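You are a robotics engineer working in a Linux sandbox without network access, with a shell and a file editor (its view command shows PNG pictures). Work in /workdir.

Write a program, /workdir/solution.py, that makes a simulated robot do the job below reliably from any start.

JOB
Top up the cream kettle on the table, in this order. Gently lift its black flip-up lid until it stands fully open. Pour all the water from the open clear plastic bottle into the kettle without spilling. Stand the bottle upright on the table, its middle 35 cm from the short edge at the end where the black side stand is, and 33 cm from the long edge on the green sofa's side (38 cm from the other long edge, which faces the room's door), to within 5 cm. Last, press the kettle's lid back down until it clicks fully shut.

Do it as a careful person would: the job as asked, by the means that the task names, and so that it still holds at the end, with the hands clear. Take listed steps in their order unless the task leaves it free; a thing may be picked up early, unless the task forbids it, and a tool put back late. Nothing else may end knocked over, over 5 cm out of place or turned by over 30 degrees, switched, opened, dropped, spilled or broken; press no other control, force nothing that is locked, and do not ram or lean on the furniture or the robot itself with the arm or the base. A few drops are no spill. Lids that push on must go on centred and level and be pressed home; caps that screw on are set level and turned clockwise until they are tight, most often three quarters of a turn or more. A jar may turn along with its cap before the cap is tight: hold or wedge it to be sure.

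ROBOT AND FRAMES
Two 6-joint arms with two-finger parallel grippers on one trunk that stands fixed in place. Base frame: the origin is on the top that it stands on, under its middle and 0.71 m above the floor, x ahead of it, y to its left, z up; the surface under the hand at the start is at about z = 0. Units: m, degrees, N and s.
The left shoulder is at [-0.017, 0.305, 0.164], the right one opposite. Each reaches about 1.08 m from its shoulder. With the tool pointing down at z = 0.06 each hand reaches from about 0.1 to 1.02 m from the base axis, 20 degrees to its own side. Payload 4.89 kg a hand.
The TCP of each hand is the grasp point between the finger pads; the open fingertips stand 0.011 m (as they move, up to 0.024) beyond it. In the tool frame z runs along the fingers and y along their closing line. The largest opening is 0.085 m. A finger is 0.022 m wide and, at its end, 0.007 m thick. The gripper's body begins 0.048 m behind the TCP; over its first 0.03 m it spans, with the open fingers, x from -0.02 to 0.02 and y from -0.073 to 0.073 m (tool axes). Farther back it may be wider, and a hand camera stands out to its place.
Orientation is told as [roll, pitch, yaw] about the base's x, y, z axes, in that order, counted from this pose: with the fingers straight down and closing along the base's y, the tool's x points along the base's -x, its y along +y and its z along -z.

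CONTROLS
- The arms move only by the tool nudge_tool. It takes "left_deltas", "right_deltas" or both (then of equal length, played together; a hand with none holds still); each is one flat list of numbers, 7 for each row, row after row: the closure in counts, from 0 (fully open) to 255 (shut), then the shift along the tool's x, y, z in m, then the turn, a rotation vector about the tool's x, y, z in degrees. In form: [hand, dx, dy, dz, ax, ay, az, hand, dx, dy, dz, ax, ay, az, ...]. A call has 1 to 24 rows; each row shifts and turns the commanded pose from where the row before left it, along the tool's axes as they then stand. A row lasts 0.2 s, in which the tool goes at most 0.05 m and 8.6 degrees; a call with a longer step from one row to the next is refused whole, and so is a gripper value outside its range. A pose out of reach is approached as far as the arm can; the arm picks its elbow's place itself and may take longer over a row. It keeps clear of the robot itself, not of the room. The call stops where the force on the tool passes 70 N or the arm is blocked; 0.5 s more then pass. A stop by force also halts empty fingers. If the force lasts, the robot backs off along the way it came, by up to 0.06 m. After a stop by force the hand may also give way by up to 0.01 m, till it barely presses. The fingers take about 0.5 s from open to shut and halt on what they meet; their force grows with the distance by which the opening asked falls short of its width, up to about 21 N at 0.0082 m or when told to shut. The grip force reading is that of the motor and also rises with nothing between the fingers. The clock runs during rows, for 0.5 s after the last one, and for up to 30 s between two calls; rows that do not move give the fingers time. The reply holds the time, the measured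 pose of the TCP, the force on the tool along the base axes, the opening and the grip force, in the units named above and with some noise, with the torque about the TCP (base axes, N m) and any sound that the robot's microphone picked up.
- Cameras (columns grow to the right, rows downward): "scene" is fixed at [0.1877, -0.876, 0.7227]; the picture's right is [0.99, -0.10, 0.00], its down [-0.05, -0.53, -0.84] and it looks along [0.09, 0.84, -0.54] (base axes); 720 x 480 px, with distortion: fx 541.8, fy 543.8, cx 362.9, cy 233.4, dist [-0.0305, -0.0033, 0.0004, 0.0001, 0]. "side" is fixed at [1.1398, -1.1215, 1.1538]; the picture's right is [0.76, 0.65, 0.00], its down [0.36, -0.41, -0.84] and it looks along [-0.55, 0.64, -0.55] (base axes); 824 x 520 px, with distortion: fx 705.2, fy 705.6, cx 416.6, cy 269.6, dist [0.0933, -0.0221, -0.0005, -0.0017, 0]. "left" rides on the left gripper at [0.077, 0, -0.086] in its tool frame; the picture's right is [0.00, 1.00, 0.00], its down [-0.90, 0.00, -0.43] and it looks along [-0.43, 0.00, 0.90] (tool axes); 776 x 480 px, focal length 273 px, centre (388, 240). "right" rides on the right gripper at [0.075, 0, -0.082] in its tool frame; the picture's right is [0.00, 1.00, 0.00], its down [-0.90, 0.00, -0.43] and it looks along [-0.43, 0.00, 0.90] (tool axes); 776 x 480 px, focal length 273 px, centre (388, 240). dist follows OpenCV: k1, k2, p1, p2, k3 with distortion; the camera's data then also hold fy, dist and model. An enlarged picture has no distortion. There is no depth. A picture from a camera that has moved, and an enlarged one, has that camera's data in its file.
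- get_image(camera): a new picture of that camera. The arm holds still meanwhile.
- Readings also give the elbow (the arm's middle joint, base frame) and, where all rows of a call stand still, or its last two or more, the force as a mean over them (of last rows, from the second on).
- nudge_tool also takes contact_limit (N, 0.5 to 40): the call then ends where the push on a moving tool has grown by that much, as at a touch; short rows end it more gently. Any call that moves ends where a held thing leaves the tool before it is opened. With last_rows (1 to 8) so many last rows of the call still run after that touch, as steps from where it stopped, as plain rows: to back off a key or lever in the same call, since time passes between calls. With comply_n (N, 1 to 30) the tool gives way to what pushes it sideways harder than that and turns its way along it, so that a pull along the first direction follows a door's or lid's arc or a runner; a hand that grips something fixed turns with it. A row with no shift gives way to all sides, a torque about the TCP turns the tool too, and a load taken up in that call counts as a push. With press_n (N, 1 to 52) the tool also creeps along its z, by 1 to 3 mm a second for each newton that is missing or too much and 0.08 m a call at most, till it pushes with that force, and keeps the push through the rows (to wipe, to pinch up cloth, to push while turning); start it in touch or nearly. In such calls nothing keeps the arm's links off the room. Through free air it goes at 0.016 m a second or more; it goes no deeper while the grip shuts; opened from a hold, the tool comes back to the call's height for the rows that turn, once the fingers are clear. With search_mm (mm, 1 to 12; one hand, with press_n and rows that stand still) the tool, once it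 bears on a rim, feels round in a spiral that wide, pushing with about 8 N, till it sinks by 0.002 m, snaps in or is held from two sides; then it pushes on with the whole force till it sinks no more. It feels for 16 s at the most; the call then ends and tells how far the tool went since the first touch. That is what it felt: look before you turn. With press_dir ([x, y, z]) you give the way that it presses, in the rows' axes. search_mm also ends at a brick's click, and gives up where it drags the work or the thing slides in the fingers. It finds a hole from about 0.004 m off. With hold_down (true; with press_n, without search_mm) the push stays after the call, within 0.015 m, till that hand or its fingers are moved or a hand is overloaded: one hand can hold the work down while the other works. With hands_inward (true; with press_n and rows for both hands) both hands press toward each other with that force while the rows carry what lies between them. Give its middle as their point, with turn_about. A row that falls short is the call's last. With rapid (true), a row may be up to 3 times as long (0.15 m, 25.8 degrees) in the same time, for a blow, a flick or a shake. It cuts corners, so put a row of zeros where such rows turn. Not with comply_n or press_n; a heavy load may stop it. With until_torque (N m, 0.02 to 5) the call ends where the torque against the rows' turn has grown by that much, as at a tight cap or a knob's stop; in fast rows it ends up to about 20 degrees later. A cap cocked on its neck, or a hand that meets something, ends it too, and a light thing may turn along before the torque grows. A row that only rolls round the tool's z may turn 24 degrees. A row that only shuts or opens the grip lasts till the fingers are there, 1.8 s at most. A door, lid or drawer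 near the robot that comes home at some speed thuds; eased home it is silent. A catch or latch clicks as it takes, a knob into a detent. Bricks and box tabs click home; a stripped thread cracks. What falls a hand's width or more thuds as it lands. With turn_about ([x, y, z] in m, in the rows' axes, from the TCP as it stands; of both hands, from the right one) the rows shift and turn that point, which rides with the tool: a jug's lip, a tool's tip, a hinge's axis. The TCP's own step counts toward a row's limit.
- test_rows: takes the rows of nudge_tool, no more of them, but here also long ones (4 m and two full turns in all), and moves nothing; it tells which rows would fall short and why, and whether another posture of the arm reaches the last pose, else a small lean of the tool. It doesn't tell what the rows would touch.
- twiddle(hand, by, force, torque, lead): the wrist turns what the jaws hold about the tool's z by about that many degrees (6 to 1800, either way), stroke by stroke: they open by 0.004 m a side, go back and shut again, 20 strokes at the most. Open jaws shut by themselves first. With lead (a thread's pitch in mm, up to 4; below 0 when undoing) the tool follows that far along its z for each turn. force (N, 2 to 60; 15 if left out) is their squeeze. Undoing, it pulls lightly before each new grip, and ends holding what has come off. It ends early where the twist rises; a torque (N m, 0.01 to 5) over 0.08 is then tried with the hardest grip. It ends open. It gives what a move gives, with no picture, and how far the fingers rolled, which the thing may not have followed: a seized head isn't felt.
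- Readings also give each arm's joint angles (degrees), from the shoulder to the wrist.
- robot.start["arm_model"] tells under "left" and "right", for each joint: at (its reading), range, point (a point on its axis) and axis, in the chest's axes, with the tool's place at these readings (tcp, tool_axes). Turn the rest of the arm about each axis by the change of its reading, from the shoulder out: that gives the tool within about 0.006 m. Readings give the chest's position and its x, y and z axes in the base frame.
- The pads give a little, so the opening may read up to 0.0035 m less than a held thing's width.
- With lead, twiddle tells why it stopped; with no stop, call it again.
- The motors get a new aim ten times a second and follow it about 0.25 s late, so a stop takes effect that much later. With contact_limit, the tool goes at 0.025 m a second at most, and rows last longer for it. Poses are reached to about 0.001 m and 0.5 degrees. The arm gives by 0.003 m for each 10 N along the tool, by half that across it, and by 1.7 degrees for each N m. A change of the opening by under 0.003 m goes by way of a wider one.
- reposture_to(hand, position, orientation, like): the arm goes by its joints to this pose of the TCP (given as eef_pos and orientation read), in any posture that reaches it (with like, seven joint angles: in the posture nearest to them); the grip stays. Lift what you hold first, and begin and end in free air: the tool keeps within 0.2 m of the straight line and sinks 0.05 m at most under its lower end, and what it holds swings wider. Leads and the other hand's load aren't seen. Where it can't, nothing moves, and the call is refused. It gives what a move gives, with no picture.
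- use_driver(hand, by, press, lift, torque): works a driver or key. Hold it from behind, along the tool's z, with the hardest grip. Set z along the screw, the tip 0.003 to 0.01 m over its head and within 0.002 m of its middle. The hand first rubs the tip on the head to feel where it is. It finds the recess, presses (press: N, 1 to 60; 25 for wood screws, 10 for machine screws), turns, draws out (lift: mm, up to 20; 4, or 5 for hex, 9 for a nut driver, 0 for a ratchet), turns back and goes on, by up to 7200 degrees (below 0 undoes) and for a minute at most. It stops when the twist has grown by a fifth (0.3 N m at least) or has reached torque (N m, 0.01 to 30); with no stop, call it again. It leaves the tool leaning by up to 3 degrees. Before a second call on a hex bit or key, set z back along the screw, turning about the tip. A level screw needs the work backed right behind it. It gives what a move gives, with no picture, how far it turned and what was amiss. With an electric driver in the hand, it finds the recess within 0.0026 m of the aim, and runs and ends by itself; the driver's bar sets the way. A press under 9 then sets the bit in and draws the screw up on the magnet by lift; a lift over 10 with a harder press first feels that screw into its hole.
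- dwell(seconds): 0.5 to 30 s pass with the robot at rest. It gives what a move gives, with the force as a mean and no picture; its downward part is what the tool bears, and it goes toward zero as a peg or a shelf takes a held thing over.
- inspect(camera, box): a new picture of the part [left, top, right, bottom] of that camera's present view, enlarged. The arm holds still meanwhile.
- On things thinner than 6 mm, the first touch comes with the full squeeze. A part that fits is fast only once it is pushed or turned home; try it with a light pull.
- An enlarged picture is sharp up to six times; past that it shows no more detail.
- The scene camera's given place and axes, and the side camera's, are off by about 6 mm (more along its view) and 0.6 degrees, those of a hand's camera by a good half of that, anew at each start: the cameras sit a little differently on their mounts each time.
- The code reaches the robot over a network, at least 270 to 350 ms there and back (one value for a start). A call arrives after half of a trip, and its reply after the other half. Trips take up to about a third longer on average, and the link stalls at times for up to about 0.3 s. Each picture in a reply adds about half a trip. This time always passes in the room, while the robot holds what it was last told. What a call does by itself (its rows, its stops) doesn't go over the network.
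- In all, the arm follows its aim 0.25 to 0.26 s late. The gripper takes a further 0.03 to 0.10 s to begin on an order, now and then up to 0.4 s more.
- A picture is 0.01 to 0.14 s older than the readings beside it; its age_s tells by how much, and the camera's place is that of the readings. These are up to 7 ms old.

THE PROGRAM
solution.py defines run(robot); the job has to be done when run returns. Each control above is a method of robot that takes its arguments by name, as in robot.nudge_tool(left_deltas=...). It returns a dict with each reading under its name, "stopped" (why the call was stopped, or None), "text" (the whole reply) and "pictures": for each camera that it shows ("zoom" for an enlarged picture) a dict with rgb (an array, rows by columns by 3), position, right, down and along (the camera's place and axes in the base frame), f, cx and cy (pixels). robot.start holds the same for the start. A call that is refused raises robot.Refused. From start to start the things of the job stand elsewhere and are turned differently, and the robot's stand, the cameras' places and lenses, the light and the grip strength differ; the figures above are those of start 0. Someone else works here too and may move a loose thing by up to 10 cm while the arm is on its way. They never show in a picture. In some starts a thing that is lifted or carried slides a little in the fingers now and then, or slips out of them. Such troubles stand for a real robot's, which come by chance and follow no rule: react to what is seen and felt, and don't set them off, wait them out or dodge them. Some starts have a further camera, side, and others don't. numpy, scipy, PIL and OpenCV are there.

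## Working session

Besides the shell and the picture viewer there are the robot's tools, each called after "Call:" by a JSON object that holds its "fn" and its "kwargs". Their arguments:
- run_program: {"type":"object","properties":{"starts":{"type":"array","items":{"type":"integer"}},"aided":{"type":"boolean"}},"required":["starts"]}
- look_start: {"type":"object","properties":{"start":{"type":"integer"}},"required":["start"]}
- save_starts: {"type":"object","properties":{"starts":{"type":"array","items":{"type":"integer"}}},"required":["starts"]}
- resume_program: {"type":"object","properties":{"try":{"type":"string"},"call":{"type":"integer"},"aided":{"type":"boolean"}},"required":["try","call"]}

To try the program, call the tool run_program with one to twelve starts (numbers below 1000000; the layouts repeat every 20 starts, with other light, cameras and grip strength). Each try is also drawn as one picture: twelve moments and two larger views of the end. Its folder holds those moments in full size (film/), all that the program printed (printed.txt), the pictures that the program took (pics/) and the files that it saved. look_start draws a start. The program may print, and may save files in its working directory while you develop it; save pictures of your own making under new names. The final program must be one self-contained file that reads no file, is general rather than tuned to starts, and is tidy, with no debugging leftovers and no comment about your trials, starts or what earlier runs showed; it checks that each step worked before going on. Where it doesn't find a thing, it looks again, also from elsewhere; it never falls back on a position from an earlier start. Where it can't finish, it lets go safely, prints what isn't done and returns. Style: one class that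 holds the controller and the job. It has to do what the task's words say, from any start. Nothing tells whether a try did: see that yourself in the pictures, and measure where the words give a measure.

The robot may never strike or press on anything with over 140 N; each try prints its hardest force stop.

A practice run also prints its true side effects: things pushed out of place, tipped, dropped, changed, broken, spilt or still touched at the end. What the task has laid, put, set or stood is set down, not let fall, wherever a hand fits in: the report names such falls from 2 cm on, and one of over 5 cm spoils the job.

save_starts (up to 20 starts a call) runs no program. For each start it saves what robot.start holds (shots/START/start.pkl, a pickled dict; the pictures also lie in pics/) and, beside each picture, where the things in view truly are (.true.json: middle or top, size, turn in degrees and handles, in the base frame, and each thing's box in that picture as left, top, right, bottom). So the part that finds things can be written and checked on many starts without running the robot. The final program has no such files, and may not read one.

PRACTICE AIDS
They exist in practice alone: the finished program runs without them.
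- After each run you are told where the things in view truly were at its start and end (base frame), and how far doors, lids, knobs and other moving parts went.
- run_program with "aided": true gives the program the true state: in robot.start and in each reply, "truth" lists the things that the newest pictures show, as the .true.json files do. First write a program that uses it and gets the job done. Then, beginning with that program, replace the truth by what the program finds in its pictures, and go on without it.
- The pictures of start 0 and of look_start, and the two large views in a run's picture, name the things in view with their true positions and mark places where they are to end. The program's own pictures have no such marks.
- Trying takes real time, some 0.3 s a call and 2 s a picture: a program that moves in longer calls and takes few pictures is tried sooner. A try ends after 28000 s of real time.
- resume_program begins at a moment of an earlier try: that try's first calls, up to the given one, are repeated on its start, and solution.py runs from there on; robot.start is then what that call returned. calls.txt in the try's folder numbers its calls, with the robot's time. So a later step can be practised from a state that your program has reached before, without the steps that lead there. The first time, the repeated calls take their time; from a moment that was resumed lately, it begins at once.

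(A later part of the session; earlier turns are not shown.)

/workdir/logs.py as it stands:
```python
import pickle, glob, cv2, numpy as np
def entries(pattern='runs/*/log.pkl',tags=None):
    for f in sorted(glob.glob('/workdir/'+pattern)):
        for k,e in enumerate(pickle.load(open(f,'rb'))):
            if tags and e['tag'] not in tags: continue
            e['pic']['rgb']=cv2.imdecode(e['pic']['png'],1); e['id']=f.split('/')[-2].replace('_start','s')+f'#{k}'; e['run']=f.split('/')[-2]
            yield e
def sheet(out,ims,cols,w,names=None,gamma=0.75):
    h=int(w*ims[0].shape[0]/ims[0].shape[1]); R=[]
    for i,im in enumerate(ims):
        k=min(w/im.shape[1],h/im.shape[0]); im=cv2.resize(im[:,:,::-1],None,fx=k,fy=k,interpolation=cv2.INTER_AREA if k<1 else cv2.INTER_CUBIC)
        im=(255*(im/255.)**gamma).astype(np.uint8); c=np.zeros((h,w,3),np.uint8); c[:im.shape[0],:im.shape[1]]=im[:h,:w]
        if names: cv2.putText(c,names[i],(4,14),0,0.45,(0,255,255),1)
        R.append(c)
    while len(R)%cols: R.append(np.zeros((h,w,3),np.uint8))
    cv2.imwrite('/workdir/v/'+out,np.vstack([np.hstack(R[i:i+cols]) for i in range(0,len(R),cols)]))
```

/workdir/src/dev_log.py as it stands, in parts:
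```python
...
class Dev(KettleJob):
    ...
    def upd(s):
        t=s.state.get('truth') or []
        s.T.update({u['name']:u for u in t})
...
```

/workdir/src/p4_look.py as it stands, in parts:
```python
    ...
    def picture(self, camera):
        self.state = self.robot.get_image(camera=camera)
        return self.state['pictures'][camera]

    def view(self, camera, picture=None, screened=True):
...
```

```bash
                 if (ways := self.plan_pour(hand, bottle_grasp(slope)))}
        hand = self.fetch_bottle(lambda place: self.choose_grasp([place, self.goal()], pours) or self.choose_grasp([place], pours))
        self.pour(hand)
        self.stand_bottle(hand, [self.goal(), *self.spare_places(), self.taken_from])

    def place_bottle(self):
        self.stand_bottle(self.fetch_bottle(lambda place: self.choose_grasp([place, self.goal()])), [self.goal()])

    # ---- The job

    def clear_hands(self):
        """Takes both arms out of the way and has a last look at the bottle."""
        for hand in OTHER:
            self.fold(hand)
        self.find_bottle()
        for hand in OTHER:
            self.fold(hand)
        self.cleared = True

    def let_go(self):
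        """Sets down the bottle if a hand still holds it, and takes the fingers off whatever they are at."""
        for hand in OTHER:
            if self.load[hand] is not None and self.see_load(hand):
                self.fold(OTHER[hand])
                self.stand_bottle(hand, [self.goal()] * self.poured + [self.taken_from, *self.spare_places()])
            elif self.load[hand] is not None:
                self.release(hand)
            elif self.opening[hand] < FULL_OPENING or self.clearance(hand, [self.joints(hand)])[0] < 2 * MARGIN:
                self.back_off(hand, 0.08)

    def recover(self):
        """After a setback: lets go and finds the things anew."""
        self.let_go()
        if self.table is not None:
            self.find_kettle()
            self.find_bottle()

    def steps_left(self):
        """The steps that are not done, in their order, as words and method."""
        placed = self.poured and self.bottle is not None and np.linalg.norm(self.bottle - self.goal()) < 0.025
        steps = [(self.table is not None, 'find the things', self.survey),
                 (self.poured or self.opened and self.lid == LID_OPEN, 'open the lid', self.open_lid),
                 (self.poured, 'pour the water', self.empty_bottle),
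                 (placed, 'stand the bottle at its place', self.place_bottle),
                 (self.shut, 'press the lid shut', self.shut_lid),
                 (self.shut and placed and self.cleared, 'take the hands away', self.clear_hands)]
        return [step[1:] for step in steps if not step[0]]

    def attempt(self, action):
        """Runs an action; tells whether it went through without a setback."""
        try:
            action()
        except (RuntimeError, self.robot.Refused) as trouble:
            print(f'Setback: {trouble}.')
            self.setbacks, self.cleared = self.setbacks + 1, False
            return False
        return True

    def run(self):
        """Does the first step that is left, again and again; after a setback it first recovers."""
        calm = True
        for _ in range(30):
            if self.setbacks > 8 or calm and not self.steps_left():
                break
            calm = self.attempt(self.steps_left()[0][1] if calm else self.recover)
        if self.steps_left():
            self.attempt(self.let_go)
            print('Not done: ' + '; '.join(words for words, _ in self.steps_left()) + '.')
        else:
            print('Done: the water is in the kettle, the bottle stands at its place and the lid is shut.')


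def run(robot):
    KettleJob(robot).run()
E
python3 - <<'E'
s=open('/workdir/src/p1_geom.py').read()
s=s.replace("LID_OPEN = 82.\n",'''LID_OPEN = 82.
KETTLE_BULK = [((0, 0, 0), (0, 0, 0.06), 0.079), ((0, 0, 0.06), (0, 0, 0.11), 0.075), ((0, 0, 0.11), (0, 0, 0.155), 0.0695),
               ((0, 0, 0.155), (0, 0, RIM_HEIGHT), 0.0645), ((-0.056, 0, 0.165), (-0.056, 0, RIM_HEIGHT), 0.026),
               ((0.124, 0, 0.035), (0.122, 0, 0.19), 0.015), ((0.06, 0, 0.18), (0.122, 0, 0.18), 0.013),
               ((0.07, 0, 0.053), (0.124, 0, 0.053), 0.013), ((0.048, -0.087, 0), (0.048, -0.087, 0.035), 0.027)]
LID_BULK = [((0, 0, 0.192), (0, 0, 0.208), LID_RADIUS), ((KNOB[0], 0, 0.208), (KNOB[0], 0, 0.229), 0.013)]
''')
s=s.replace("GRASP_HEIGHT, GRASP_SLOPES, CARRY_HEIGHT = 0.08, (12., 24.), 0.035\n",'''BOTTLE_BULK = [(0., 0.15, BOTTLE_RADIUS + 0.002), (0.15, BOTTLE_HEIGHT, 0.024)]
GRASP_HEIGHT, GRASP_SLOPES, GRIPPED_WIDTH, CARRY_HEIGHT = 0.08, (12., 24.), 0.059, 0.035
''')
s=s.replace("DRY_TILT, LAST_TILT = 55., POUR[-1, 0]","DRY_TILT, LAST_TILT = 55, 122")
s=s.replace("JOINT_LOW = ","SHOULDER_END, SHOULDER_RADIUS = 0.157, 0.061\nJOINT_LOW = ",1)
s=s.replace("(0.07, 0.115, 0.157), 0.061)","(0.07, 0.115, SHOULDER_END), SHOULDER_RADIUS)")
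s=s.replace("FULL_OPENING = 0.085\n","GRIPPER_ROW = 395  # from this row down, a hand's camera shows its own gripper\nFULL_OPENING = 0.085\n")
open('/workdir/src/p1_geom.py','w').write(s)
E
cat > src/dev_log.py <<'E'


import pickle, traceback, builtins, time
TR=open('trace.txt','w'); np.set_printoptions(precision=4,suppress=True,linewidth=200)
def say(*a): builtins.print(*a,file=TR,flush=True)
def print(*a): say('PRINT',*a); builtins.print(*a)
def _wrap(name):
    f=globals()[name]
    def g(*a,**k):
        r=f(*a,**k)
        if name=='fit_load': L=r[0]; say('   ',name,(L[:3,3]*1e3).round(1),round(np.degrees(np.arctan2(-L[2,2],L[0,2])),1),round(r[1],2))
        elif name=='mount_error': say('   ',name,r)
        elif name=='find_route': say('   ',name,None if r is None else len(r))
        else: say('   ',name,r[0],round(r[1],2))
        return r
    globals()[name]=g
for _n in('fit_load','fit_kettle','fit_bottle','fit_table','mount_error','find_route'): _wrap(_n)
class Dev(KettleJob):
    log=[]; T={}
    def upd(s):
        t=s.state.get('truth') or []
        s.T.update({u['name']:u for u in t})
    def view(s,cam,picture=None,screened=True):
        p=picture or s.picture(cam); s.upd(); q=dict(p); q['png']=cv2.imencode('.png',q.pop('rgb'))[1]
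        import sys; tag=sys._getframe(1).f_code.co_name
        s.log.append(dict(tag=tag,cam=cam,pic=q,T=dict(s.T),state={k:v for k,v in s.state.items() if k not in('pictures','text','truth')},load=dict(s.load),known=(s.table,s.kettle,s.lid,s.bottle),mount=dict(s.mount)))
        say('  pic',len(s.log)-1,cam,tag); return super().view(cam,p,screened)
    def nudge(s,hand,rows,**o):
        r=super().nudge(hand,rows,**o); s.upd(); T=s.T; b=T.get('water bottle',{})
        say(' ',s.state['time_s'],hand[0],len(rows),(s.state['stopped'] or '')[:150],s.state[hand+'_eef_pos'],s.state[hand+'_force'],s.state[hand+'_width'],*(('lid',T.get('kettle lid',{}).get('now'),'k',T.get('kettle',{}).get('centre'),'b',b.get('centre'),b.get('tilt')) if T else()),[l for l in s.state['text'].splitlines() if not l.startswith(('left','right','chest','time_s','stopped','head'))] or '')
        return r
    def weight(s,h): w=super().weight(h); say('    weight',round(w,2)); return w
    def attempt(s,action):
        def g():
            try: action()
            except RuntimeError: say(''.join(traceback.format_exc().splitlines(True)[-9:])); raise
        say('STEP',action.__name__,s.state['time_s'],round(time.process_time())); return super().attempt(g)
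    def choose_grasp(s,*a): r=super().choose_grasp(*a); say('    choose_grasp',a[0],r); return r
def run(robot):
    j=Dev(robot)
    try: j.run()
    except Exception: traceback.print_exc(file=TR); builtins.print(traceback.format_exc()[-300:])
    say('END',j.state['time_s'],round(time.process_time()),'goal',j.table is not None and j.goal()); pickle.dump(j.log,open('log.pkl','wb'))
E
cat > build.sh <<'E'
#!/bin/sh
cd /workdir; cat src/p1_geom.py src/p2_vision.py src/p3_class.py src/p4_look.py src/p5_job.py $@ > solution.py
E
chmod +x build.sh; ./build.sh src/dev_log.py; python3 -c "import solution"; rm -f trace.txt
cat > plan_all.py <<'E'
import sys,time,types,numpy as np
from truth import *
exec(''.join(open(f'src/{n}.py').read() for n in('p1_geom','p2_vision','p3_class','p4_look','p5_job')))
for i in map(int,sys.argv[1:]):
    t=time.time(); j=KettleJob(types.SimpleNamespace(start=start(i))); k,b,T=layout(i); k=np.array(k); k[:2]-=.003*np.array([np.cos(np.radians(k[2])),np.sin(np.radians(k[2]))]); j.kettle,j.bottle,j.table=np.array(k),np.array(b),np.array(T)
    lid=j.plan_lid(); j.lid=82.
    P={(h,s):w[0] for h in OTHER for s in GRASP_SLOPES if (w:=j.plan_pour(h,bottle_grasp(s)))}
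    way=j.choose_grasp([j.bottle,j.goal()],{k:v[0] for k,v in P.items()})
    g=None
    if way: g=j.judge(way[0],P[way][1]@bottle_grasp(way[1]),load=np.linalg.inv(bottle_grasp(way[1])),other=j.folded(OTHER[way[0]]),opening=.064)[1]
    print(i,np.round(k,2),'lid',len(lid),lid[:1],{f'{h[0]}{s:.0f}':round(v[0]) for (h,s),v in P.items()},way,g and round(g,3),round(time.time()-t,1),np.round(j.swing_range('right',j.obstacles())),flush=True)
E
export OMP_NUM_THREADS=1; python3 plan_all.py $(seq 0 19)
```

```text
0 [ 1.7e-01  2.0e-02 -5.8e+01] lid 18 [('left', (0.0, 45.0), 0.0)] {'l12': 6, 'l24': 12, 'r12': 12, 'r24': 16} ('right', 12.0) 0.015 3.6 [-100.  130.]
1 [ 0.25 -0.08 42.  ] lid 16 [('left', (0.0, 45.0), 0.0)] {'l12': 35, 'l24': 34, 'r12': 6, 'r24': 12} ('right', 12.0) 0.019 3.5 [-100.  130.]
2 [ 0.12  0.12 23.  ] lid 24 [('left', (0.0, 45.0), 180.0)] {'l12': 29, 'l24': 27, 'r12': 49, 'r24': 52} ('right', 12.0) 0.012 3.3 [-100.  130.]
3 [ 0.18 -0.19 69.  ] lid 20 [('left', (0.0, 45.0), 180.0)] {'l12': 51, 'l24': 44, 'r12': 6, 'r24': 17} ('right', 24.0) 0.013 3.8 [ -3. 130.]
4 [ 2.0e-01 -2.0e-02  2.7e+01] lid 23 [('left', (0.0, 45.0), 0.0)] {'l12': 49, 'l24': 35, 'r12': 23, 'r24': 22} ('right', 12.0) 0.013 3.8 [-100.  130.]
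5 [ 2.30e-01 -1.20e-01  1.24e+02] lid 18 [('left', (0.0, 45.0), 180.0)] {'l12': 17, 'l24': 15, 'r12': 7, 'r24': 9} ('right', 12.0) 0.018 3.8 [-100.  130.]
6 [ 0.19 -0.16 20.  ] lid 12 [('right', (0.0, 45.0), 0.0)] {'l12': 53, 'l24': 55, 'r12': 9, 'r24': 15} ('right', 12.0) 0.016 3.6 [-20. 130.]
7 [ 0.18 -0.16 95.  ] lid 14 [('left', (0.0, 45.0), 180.0)] {'l12': 34, 'l24': 40, 'r12': 7, 'r24': 10} ('right', 24.0) 0.017 4.6 [-10. 130.]
8 [ 2.60e-01 -1.70e-01 -1.76e+02] lid 12 [('right', (0.0, 45.0), 180.0)] {'l12': 6, 'l24': 7, 'r12': 6, 'r24': 8} ('right', 12.0) 0.021 4.3 [-100.  130.]
9 [  0.22  -0.04 -24.  ] lid 24 [('left', (0.0, 45.0), 0.0)] {'l12': 5, 'l24': 14, 'r12': 7, 'r24': 11} ('right', 12.0) 0.019 4.6 [-100.  130.]
10 [2.2e-01 5.0e-02 5.5e+01] lid 16 [('left', (0.0, 45.0), 0.0)] {'l12': 8, 'l24': 11, 'r12': 6, 'r24': 11} ('right', 12.0) 0.02 4.9 [-100.  130.]
11 [  0.2    0.03 -26.  ] lid 22 [('left', (0.0, 45.0), 0.0)] {'l12': 29, 'l24': 32, 'r12': 7, 'r24': 14} ('right', 12.0) 0.021 5.4 [-100.  130.]
12 [  0.25   0.26 -74.  ] lid 16 [('left', (0.0, 45.0), 180.0)] {'l12': 6, 'l24': 13, 'r12': 58, 'r24': 54} ('right', 24.0) 0.019 3.4 [-100.  130.]
13 [ 1.50e-01 -1.00e-02 -1.44e+02] lid 18 [('right', (0.0, 45.0), 180.0)] {'l12': 6, 'l24': 7, 'r12': 6, 'r24': 8} ('right', 12.0) 0.021 4.4 [-100.  130.]
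14 [4.4e-01 6.0e-02 9.7e+01] lid 18 [('left', (0.0, 45.0), 180.0)] {'l12': 6, 'l24': 7, 'r12': 6, 'r24': 7} ('right', 12.0) 0.021 4.6 [-100.  130.]
15 [ 2.00e-01 -1.70e-01  1.75e+02] lid 11 [('right', (0.0, 45.0), 180.0)] {'l12': 6, 'l24': 7, 'r12': 6, 'r24': 8} ('left', 24.0) 0.021 4.4 [-25. 130.]
16 [ 3.20e-01 -6.00e-02 -1.43e+02] lid 12 [('right', (0.0, 45.0), 180.0)] {'l12': 5, 'l24': 7, 'r12': 6, 'r24': 8} ('right', 12.0) 0.021 5.3 [-65. 130.]
17 [ 2.5e-01 -3.0e-02 -1.0e+02] lid 10 [('right', (0.0, 30.0), 180.0)] {'l12': 7, 'l24': 7, 'r12': 6, 'r24': 8} ('right', 12.0) 0.021 4.8 [-100.  130.]
18 [ 3.10e-01 -3.00e-02 -1.35e+02] lid 13 [('right', (0.0, 30.0), 180.0)] {'l12': 5, 'l24': 7, 'r12': 6, 'r24': 8} ('right', 12.0) 0.02 4.5 [-100.  130.]
19 [ 0.27 -0.09 61.  ] lid 18 [('left', (0.0, 45.0), 0.0)] {'l12': 40, 'l24': 39, 'r12': 5, 'r24': 12} ('right', 12.0) 0.019 5.2 [-100.  130.]
```

Call:
{"fn": "run_program", "kwargs": {"starts": [48,43]}}

```text
start 48: the program crashed; ended at 6 s after 3 calls; force stops 0; side effects: none; picture: runs/007_start48/film.png
truly, at the start (base frame, m): kettle lid middle [0.26, -0.175, 0.199], turned to -0.0 degrees (shut 0.0, open 82.0); water bottle middle [0.457, -0.457, 0.107], turned -39.0 degrees; kettle middle [0.232, -0.176, 0.098], turned -176.0 degrees; table top [0.149, -0.03, 0.0], turned 90.0 degrees
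truly, at the end (base frame, m): kettle lid middle [0.26, -0.175, 0.199], turned to -0.0 degrees (shut 0.0, open 82.0); water bottle middle [0.457, -0.457, 0.107], turned -39.0 degrees; kettle middle [0.232, -0.176, 0.098], turned -176.0 degrees; table top [0.149, -0.03, 0.0], turned 90.0 degrees
truly, parts that move: kettle lid turns from 0 (shut) to 82 (open) degrees: -0 at the start, -0 to -0 on the way, -0 at the end
self.joints(hand), self.width(hand), self.load[hand])
                                        ~~~~~~~~~~~^^^^^^
  File "solution.py", line 552, in joints
    return np.delete(self.state[hand + '_joint angles'], 2)
                     ~~~~~~~~~~^^^^^^^^^^^^^^^^^^^^^^^^
KeyError: 'left_joint angles'

Traceback (most recent call last):
  File "solution.py", line 1227, in run
    say('END',j.state['time_s'],round(time.process_time()),'goal',j.table is not None and j.goal()); pickle.dump(j.log,open('log.pkl','wb'))
              ~~~~~~~^^^^^^^^^^
KeyError: 'time_s'

start 43: the program crashed; ended at 7 s after 3 calls; force stops 0; side effects: none; picture: runs/007_start43/film.png
truly, at the start (base frame, m): kettle lid middle [0.184, -0.188, 0.199], turned to -0.0 degrees (shut 0.0, open 82.0); water bottle middle [0.393, -0.289, 0.107], turned 49.0 degrees; kettle middle [0.195, -0.162, 0.098], turned 69.0 degrees; table top [0.149, 0.02, 0.0], turned 90.0 degrees
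truly, at the end (base frame, m): kettle lid middle [0.184, -0.188, 0.199], turned to -0.0 degrees (shut 0.0, open 82.0); water bottle middle [0.393, -0.289, 0.107], turned 49.0 degrees; kettle middle [0.195, -0.162, 0.098], turned 69.0 degrees; table top [0.149, 0.02, 0.0], turned 90.0 degrees
truly, parts that move: kettle lid turns from 0 (shut) to 82 (open) degrees: -0 at the start, -0 to -0 on the way, -0 at the end
self.joints(hand), self.width(hand), self.load[hand])
                                        ~~~~~~~~~~~^^^^^^
  File "solution.py", line 552, in joints
    return np.delete(self.state[hand + '_joint angles'], 2)
                     ~~~~~~~~~~^^^^^^^^^^^^^^^^^^^^^^^^
KeyError: 'left_joint angles'

Traceback (most recent call last):
  File "solution.py", line 1227, in run
    say('END',j.state['time_s'],round(time.process_time()),'goal',j.table is not None and j.goal()); pickle.dump(j.log,open('log.pkl','wb'))
              ~~~~~~~^^^^^^^^^^
KeyError: 'time_s'
```

```bash
cd /workdir && python3 - <<'E'
s=open('src/p4_look.py').read()
s=s.replace('''        self.state = self.robot.get_image(camera=camera)
        return self.state['pictures'][camera]
''','''        return self.robot.get_image(camera=camera)['pictures'][camera]
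''')
open('src/p4_look.py','w').write(s)
s=open('src/dev_log.py').read()
s=s.replace("    def view(s,","""    def picture(s,cam):
        r=s.robot.get_image(camera=cam); s.T.update({u['name']:u for u in r.get('truth') or []}); return r['pictures'][cam]
    def view(s,""").replace("p=picture or s.picture(cam); s.upd();","s.upd(); p=picture or s.picture(cam);")
open('src/dev_log.py','w').write(s)
E
./build.sh src/dev_log.py
```

```text
(no output)
```

Call:
{"fn": "run_program", "kwargs": {"starts": [48,43]}}

```text
start 48: the program ran to its end; ended at 297 s after 110 calls; force stops 0; side effects: none; picture: runs/008_start48/film.png
truly, at the start (base frame, m): kettle lid middle [0.26, -0.175, 0.199], turned to -0.0 degrees (shut 0.0, open 82.0); water bottle middle [0.457, -0.457, 0.107], turned -39.0 degrees; kettle middle [0.232, -0.176, 0.098], turned -176.0 degrees; table top [0.149, -0.03, 0.0], turned 90.0 degrees
truly, at the end (base frame, m): kettle lid middle [0.259, -0.175, 0.199], turned to -0.0 degrees (shut 0.0, open 82.0); water bottle middle [0.258, -0.448, 0.107], turned -31.0 degrees; kettle middle [0.231, -0.176, 0.098], turned -176.0 degrees; table top [0.149, -0.03, 0.0], turned 90.0 degrees
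truly, parts that move: kettle lid turns from 0 (shut) to 82 (open) degrees: -0 at the start, -0 to 82 on the way, -0 at the end; kettle switch turns from 0 (shut) to 14 (open) degrees: -0 at the start, -0 to -0 on the way, 0 at the end
Done: the water is in the kettle, the bottle stands at its place and the lid is shut.

start 43: the program ran to its end; ended at 282 s after 105 calls; force stops 0; side effects: none; picture: runs/008_start43/film.png
truly, at the start (base frame, m): kettle lid middle [0.184, -0.188, 0.199], turned to -0.0 degrees (shut 0.0, open 82.0); water bottle middle [0.393, -0.289, 0.107], turned 49.0 degrees; kettle middle [0.195, -0.162, 0.098], turned 69.0 degrees; table top [0.149, 0.02, 0.0], turned 90.0 degrees
truly, at the end (base frame, m): kettle lid middle [0.184, -0.187, 0.199], turned to -0.0 degrees (shut 0.0, open 82.0); water bottle middle [0.249, -0.396, 0.107], turned 31.0 degrees; kettle middle [0.195, -0.161, 0.098], turned 68.0 degrees; table top [0.149, 0.02, 0.0], turned 90.0 degrees
truly, parts that move: kettle lid turns from 0 (shut) to 82 (open) degrees: -0 at the start, -0 to 82 on the way, -0 at the end; kettle switch turns from 0 (shut) to 14 (open) degrees: -0 at the start, -0 to -0 on the way, 0 at the end
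Done: the water is in the kettle, the bottle stands at its place and the lid is shut.
```

```bash
cd /workdir; cut -c1-190 runs/008_start48/trace.txt
```

```text
STEP survey 0.0 1
  pic 0 scene survey
  pic 1 right survey
    mount_error [-0.0023  0.0011  0.003 ]
  pic 2 left survey
    mount_error [-0.      0.0001  0.0015]
  pic 3 side survey
  3.4 l 9  [0.2579, -0.0211, 0.5309] [-0.1, 1.2, -0.1] 0.0848 
  5.7 r 7  [0.1693, -0.3934, 0.5904] [-0.8, 0.6, 0.3] 0.085 
  pic 4 scene survey
  pic 5 right survey
  pic 6 left survey
  pic 7 side survey
    fit_table [-0.08  -0.796  0.   ] 0.52
    fit_kettle [  0.263   -0.1736 184.5      0.    ] 0.52
    fit_bottle [ 0.4573 -0.456 ] 0.49
STEP open_lid 5.7 36
    find_route 22
  41.4 l 11  [0.133, 0.1872, 0.6608] [-0.1, -0.1, 0.6] 0.0848 
    find_route 53
  45.3 r 15  [0.2776, -0.1693, 0.3248] [-0.3, -0.2, -0.6] 0.085 
  pic 8 right sight_kettle
    fit_kettle [  0.2633  -0.1736 184.125    0.    ] 0.46
  49.8 r 8  [0.2757, -0.1737, 0.2731] [0.3, 0.7, -0.3] 0.085 
  pic 9 right sight_kettle
    fit_kettle [  0.2634  -0.1736 184.125    0.    ] 0.47
  54.0 r 7  [0.276, -0.173, 0.2368] [0.0, -0.5, 1.1] 0.05 
  55.7 r 4  [0.2774, -0.1723, 0.2366] [0.6, 0.6, 0.0] 0.05 
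  57.5 r 3  [0.2775, -0.1726, 0.2367] [-0.4, 0.8, 0.7] 0.0236 
  59.5 r 6  [0.2724, -0.1731, 0.2477] [-2.6, -4.7, -2.4] 0.0236 
  62.2 r 9  [0.2602, -0.174, 0.2637] [1.5, 3.1, 1.0] 0.0236 
  64.9 r 9  [0.2449, -0.1753, 0.2763] [0.0, -1.5, -1.3] 0.0236 
  67.5 r 9  [0.2273, -0.1765, 0.2849] [1.1, -3.0, -0.8] 0.0236 
  70.3 r 9  [0.2077, -0.1783, 0.2892] [0.2, 0.3, 2.9] 0.0236 
  72.8 r 8  [0.1885, -0.1796, 0.2896] [-0.5, 1.0, -0.8] 0.0236 
  74.9 r 6  [0.1779, -0.1801, 0.2882] [4.7, -0.8, 3.0] 0.0236 
  77.2 r 3  [0.1776, -0.1799, 0.2881] [-0.3, 0.1, -0.6] 0.0853 
  79.8 r 8  [0.1294, -0.1836, 0.3369] [-0.5, 1.3, -0.3] 0.0853 
  pic 10 right sight_kettle
    fit_kettle [  0.2635  -0.1736 184.5     82.    ] 0.44
STEP empty_bottle 79.8 41
    choose_grasp [array([ 0.4573, -0.456 ]), array([ 0.25 , -0.446])] ('right', 12.0)
    choose_grasp [array([ 0.4573, -0.456 ]), array([ 0.25 , -0.446])] ('right', 12.0)
    find_route 115
  93.6 r 15  [0.4279, -0.2013, 0.3128] [0.2, 0.1, 0.3] 0.0853 
  97.6 r 15  [0.5665, -0.5034, 0.2635] [0.3, 0.9, -0.6] 0.0853 
  pic 11 right see_bottle
    fit_bottle [ 0.4579 -0.4565] 0.43
  101.6 r 11  [0.5693, -0.5034, 0.1034] [-0.3, 0.4, 0.3] 0.0853 
  pic 12 right see_bottle
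    fit_bottle [ 0.4574 -0.457 ] 0.45
  105.4 r 9  [0.5138, -0.4791, 0.0948] [0.4, -0.1, -0.6] 0.0853 
  pic 13 right see_bottle
    fit_bottle [ 0.4573 -0.4567] 0.52
  109.0 r 8  [0.4585, -0.4585, 0.0804] [-0.4, -0.1, -0.1] 0.0853 
  110.6 r 4  [0.4604, -0.4572, 0.0804] [0.3, -1.2, 0.8] 0.0853 
    weight 0.06
  114.7 r 3  [0.4604, -0.4573, 0.0803] [0.2, 0.5, -0.4] 0.0723 
  116.6 r 3  [0.4604, -0.4575, 0.0805] [0.0, -0.3, -0.3] 0.0585 
  119.2 r 8  [0.4606, -0.459, 0.1156] [0.1, -0.6, -0.9] 0.0585 
  pic 14 right see_load
    fit_load [-78.8  -0.   23.2] 12.6 0.44
    find_route 28
    find_route 31
  127.0 l 17  [0.3141, -0.1326, 0.3963] [-0.7, 0.4, 0.0] 0.0848 
  pic 15 left sight_kettle
    fit_kettle [  0.264   -0.1726 184.125   81.    ] 0.36
  pic 16 right see_load
    fit_load [-78.8  -0.   23.2] 12.6 0.46
  132.8 r 8  [0.3869, -0.3895, 0.1565] [0.5, -0.3, -1.3] 0.0585 
  pic 17 left sight_kettle
    fit_kettle [  0.264   -0.1726 184.125   81.    ] 0.35
  pic 18 right see_load
    fit_load [-78.7  -0.   23.3] 12.9 0.47
  138.1 r 9  [0.3118, -0.3201, 0.1985] [-0.4, 0.0, -2.7] 0.0585 
  pic 19 left sight_kettle
    fit_kettle [  0.2633  -0.173  184.875   80.5   ] 0.36
    weight 1.21
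  pic 20 right see_load
    fit_load [-78.5  -0.   27.3] 14.5 0.45
  147.1 r 14  [0.3113, -0.3149, 0.1983] [0.6, 0.3, -0.9] 0.0585 
  pic 21 right see_load
    fit_load [-78.5  -0.   27.3] 14.5 0.41
  151.5 r 12  [0.3082, -0.3035, 0.2136] [-0.4, -0.2, -1.1] 0.0585 
  pic 22 left sight_kettle
    fit_kettle [  0.2629  -0.173  185.25    82.    ] 0.34
  pic 23 right see_load
    fit_load [-78.5  -0.   26.9] 14.4 0.43
  159.5 r 20  [0.3108, -0.3165, 0.227] [-0.5, -0.1, -2.3] 0.0585 
    weight 1.56
  pic 24 right see_load
    fit_load [-78.5  -0.   23.8] 12.9 0.39
  166.7 r 13  [0.3112, -0.318, 0.2383] [0.0, -0.5, -1.5] 0.0585 
    weight 1.31
  pic 25 right see_load
    fit_load [-78.3  -0.   22.7] 12.6 0.36
  173.7 r 12  [0.3103, -0.3164, 0.2514] [0.3, -0.1, -1.7] 0.0585 
    weight 1.16
  pic 26 right see_load
    fit_load [-78.1  -0.   22.3] 12.5 0.35
  180.4 r 12  [0.3085, -0.3097, 0.2682] [0.0, -0.1, -1.0] 0.0585 
    weight 0.44
  pic 27 right see_load
    fit_load [-78.8  -0.   23.2] 12.6 0.44
  188.5 r 18  [0.303, -0.2885, 0.2979] [-0.1, -0.9, 0.3] 0.0585 
    weight 0.11
    weight 0.08
  pic 28 right see_load
    fit_load [-78.1  -0.   22.7] 12.6 0.42
  199.1 r 19  [0.3082, -0.3107, 0.2151] [0.0, 1.4, -0.3] 0.0585 
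  203.8 r 19  [0.3101, -0.3194, 0.1983] [0.3, -0.2, 0.2] 0.0585 
    weight 0.22
    find_route 30
  210.5 l 17  [0.1058, 0.1838, 0.6575] [-0.3, -0.7, 0.0] 0.0848 
    find_route 22
  pic 29 right see_load
    fit_load [-78.5  -0.   28.2] 14.6 0.43
  214.0 r 7  [0.2871, -0.3806, 0.16] [0.0, -0.8, -0.1] 0.0585 
  pic 30 right see_load
    fit_load [-78.4  -0.   27.9] 14.8 0.43
  217.4 r 7  [0.2552, -0.4473, 0.1186] [-0.9, -0.1, -1.1] 0.0585 
  pic 31 right see_load
    fit_load [-78.6  -0.   28.3] 14.9 0.45
  220.7 r 7  [0.259, -0.4485, 0.0968] [-0.6, -0.6, -0.2] 0.0585 
  225.3 r 18 stopped in row 18 (right hand): the force on the tool changed by as much as was asked; the commanded pose now lies on the row's line, as far along as  [0.2582, -0.4486, 0.0817] 
  226.9 r 3  [0.2587, -0.4478, 0.0817] [0.7, -0.1, 0.6] 0.0704 
  228.6 r 3  [0.2587, -0.4478, 0.0816] [0.3, 0.0, 0.3] 0.0848 
  231.9 r 12  [0.369, -0.4788, 0.1109] [0.8, -0.1, 0.2] 0.0848 
  pic 32 right see_bottle
    fit_bottle [ 0.2579 -0.4483] 0.47
STEP shut_lid 231.9 67
    find_route 3
  235.0 l 4  [0.1092, 0.1807, 0.6617] [0.3, 0.3, 0.7] 0.0848 
    find_route 97
  240.7 r 16  [0.4288, -0.3367, 0.2702] [0.1, 0.1, 0.0] 0.0848 
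  244.7 r 16  [0.114, -0.1854, 0.3499] [0.0, -0.4, 0.1] 0.0848 
  pic 33 right sight_kettle
    fit_kettle [  0.2638  -0.1736 184.5     82.    ] 0.46
  249.3 r 8  [0.1586, -0.181, 0.312] [-0.2, 0.2, 0.2] 0.0848 
  pic 34 right sight_kettle
    fit_kettle [  0.2625  -0.174  184.5     82.    ] 0.46
  253.1 r 6  [0.1775, -0.1805, 0.2861] [0.6, -0.3, -0.2] 0.0504 
  254.8 r 4  [0.1795, -0.18, 0.2872] [0.0, 0.0, 0.5] 0.0504 
  256.5 r 3  [0.1794, -0.1803, 0.2873] [-0.8, -1.2, 2.7] 0.0236 
  259.1 r 9  [0.2002, -0.1788, 0.2889] [-0.1, 2.5, 0.9] 0.0236 
  261.8 r 9  [0.2196, -0.1773, 0.2858] [-2.2, 2.2, 0.2] 0.0236 
  264.5 r 9  [0.2388, -0.1756, 0.2781] [-2.2, -4.0, 0.3] 0.0236 
  267.1 r 9  [0.2544, -0.1745, 0.2669] [-3.2, -3.0, 0.6] 0.0236 
  269.8 r 9  [0.2678, -0.1733, 0.2515] [-1.5, 1.2, -0.4] 0.0236 
  271.9 r 6  [0.2734, -0.1729, 0.2417] [0.7, 3.0, 0.4] 0.0236 
  273.8 r 5  [0.2754, -0.1728, 0.2369] [1.5, -0.8, 4.0] 0.0236 ['heard: click']
  275.9 r 3  [0.2755, -0.1728, 0.2369] [0.1, 0.0, -0.5] 0.0501 
  278.0 r 6  [0.2775, -0.1723, 0.2664] [0.1, 0.1, -0.4] 0.0501 
  279.7 r 3  [0.2774, -0.1723, 0.2664] [0.1, 0.3, 0.1] 0.0 
  283.4 r 14  [0.276, -0.1724, 0.2552] [0.5, -0.4, 0.1] 0.0 
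  286.5 r 14 stopped in row 11 (right hand): the force on the tool changed by as much as was asked; the commanded pose now lies on the row's line, as far along as  [0.276, -0.1721, 0.2502] [
  289.2 r 9  [0.2749, -0.1738, 0.3266] [0.4, 0.1, 0.5] 0.0 
  291.3 r 3  [0.2749, -0.1736, 0.3271] [0.0, 0.6, -0.6] 0.0854 
  pic 35 right sight_kettle
    fit_kettle [  0.2621  -0.174  184.5      0.    ] 0.46
STEP clear_hands 291.3 73
    find_route 41
  296.4 r 14  [0.1877, -0.2127, 0.6617] [-0.7, -0.4, -0.7] 0.0854 
  pic 36 right see_bottle
    fit_bottle [ 0.2588 -0.4478] 0.37
PRINT Done: the water is in the kettle, the bottle stands at its place and the lid is shut.
END 296.4 73 goal [ 0.25  -0.446]
```

View /workdir/runs/008_start48/film.png

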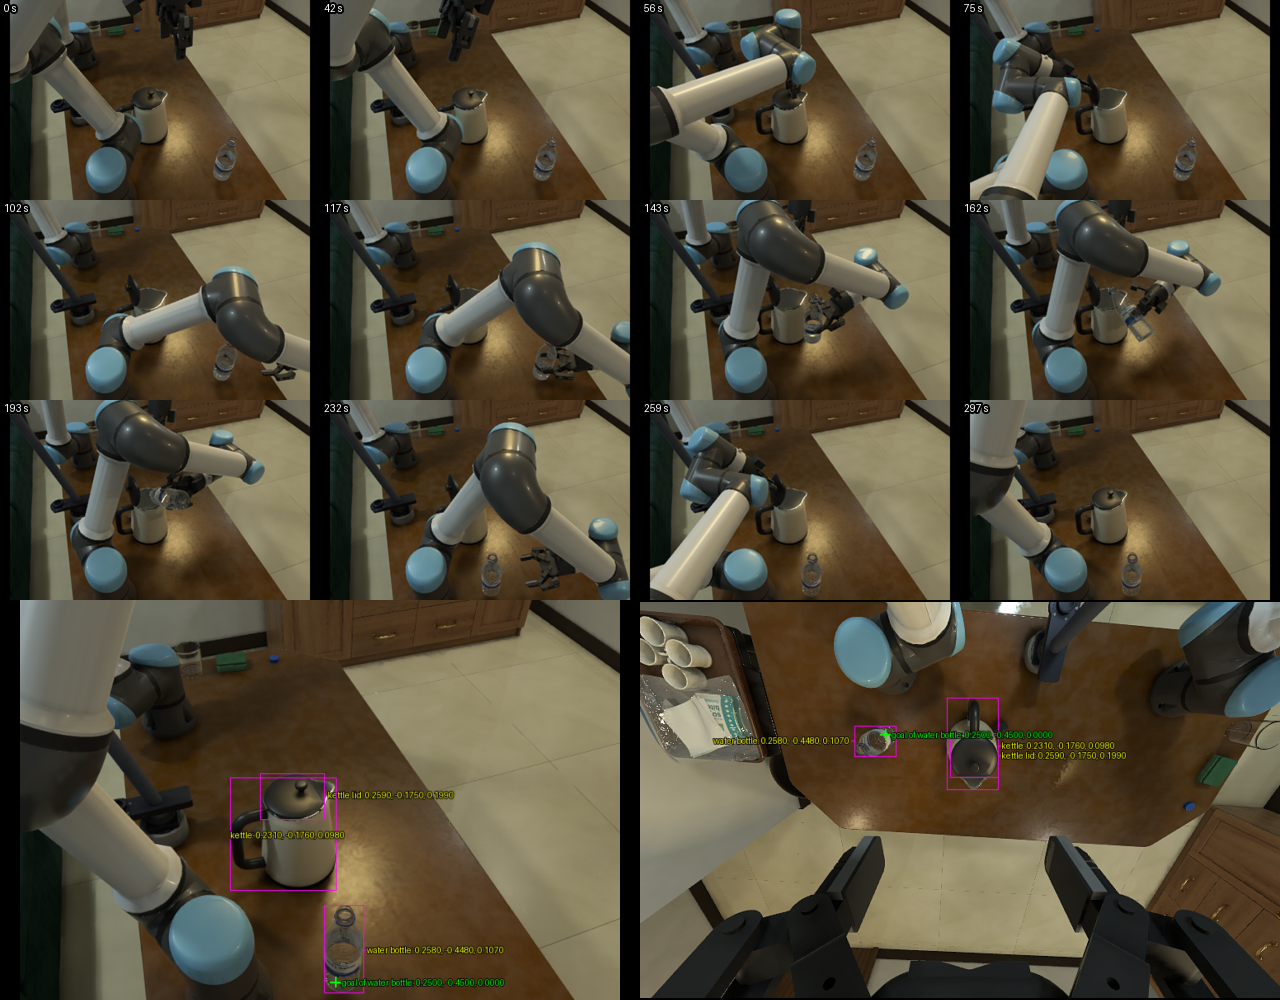

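```bash
cd /workdir && cat > t16.py <<'E'
from logs import *
import sys
ims=[];names=[]
for r,ids in (('008_start48',(12,27,28,29,32)),('008_start43',None)):
    E=list(entries(f'runs/{r}/log.pkl'))
    if ids is None:
        B=[i for i,e in enumerate(E) if e['tag']=='see_bottle']; L=[i for i,e in enumerate(E) if e['tag']=='see_load']; ids=(B[1],L[-5],L[-4],L[-2],B[3])
    for i in ids: ims.append(E[i]['pic']['rgb'][:,228:548]); names.append(E[i]['id'])
sheet('a0.jpg',ims,5,400,names,gamma=.85)
E
python3 t16.py; grep -E "weight|STEP|PRINT|heard" runs/008_start43/trace.txt | cut -c1-100 | tr '\n' ';'
```

```text
STEP survey 0.0 1;STEP open_lid 6.3 35;STEP empty_bottle 82.3 42;    weight -0.03;    weight 1.47;    weight 1.63;    weight 1.4;    weight 1.1;    weight 0.27;    weight 0.18;    weight 0.26;    weight 0.25;STEP shut_lid 224.0 63;  259.2 r 5  [0.1785, -0.2025, 0.2363] [-0.8, 3.9, 2.7] 0.0237 ['heard: click'];STEP clear_hands 275.8 68;PRINT Done: the water is in the kettle, the bottle stands at its place and the lid is shut.;
```

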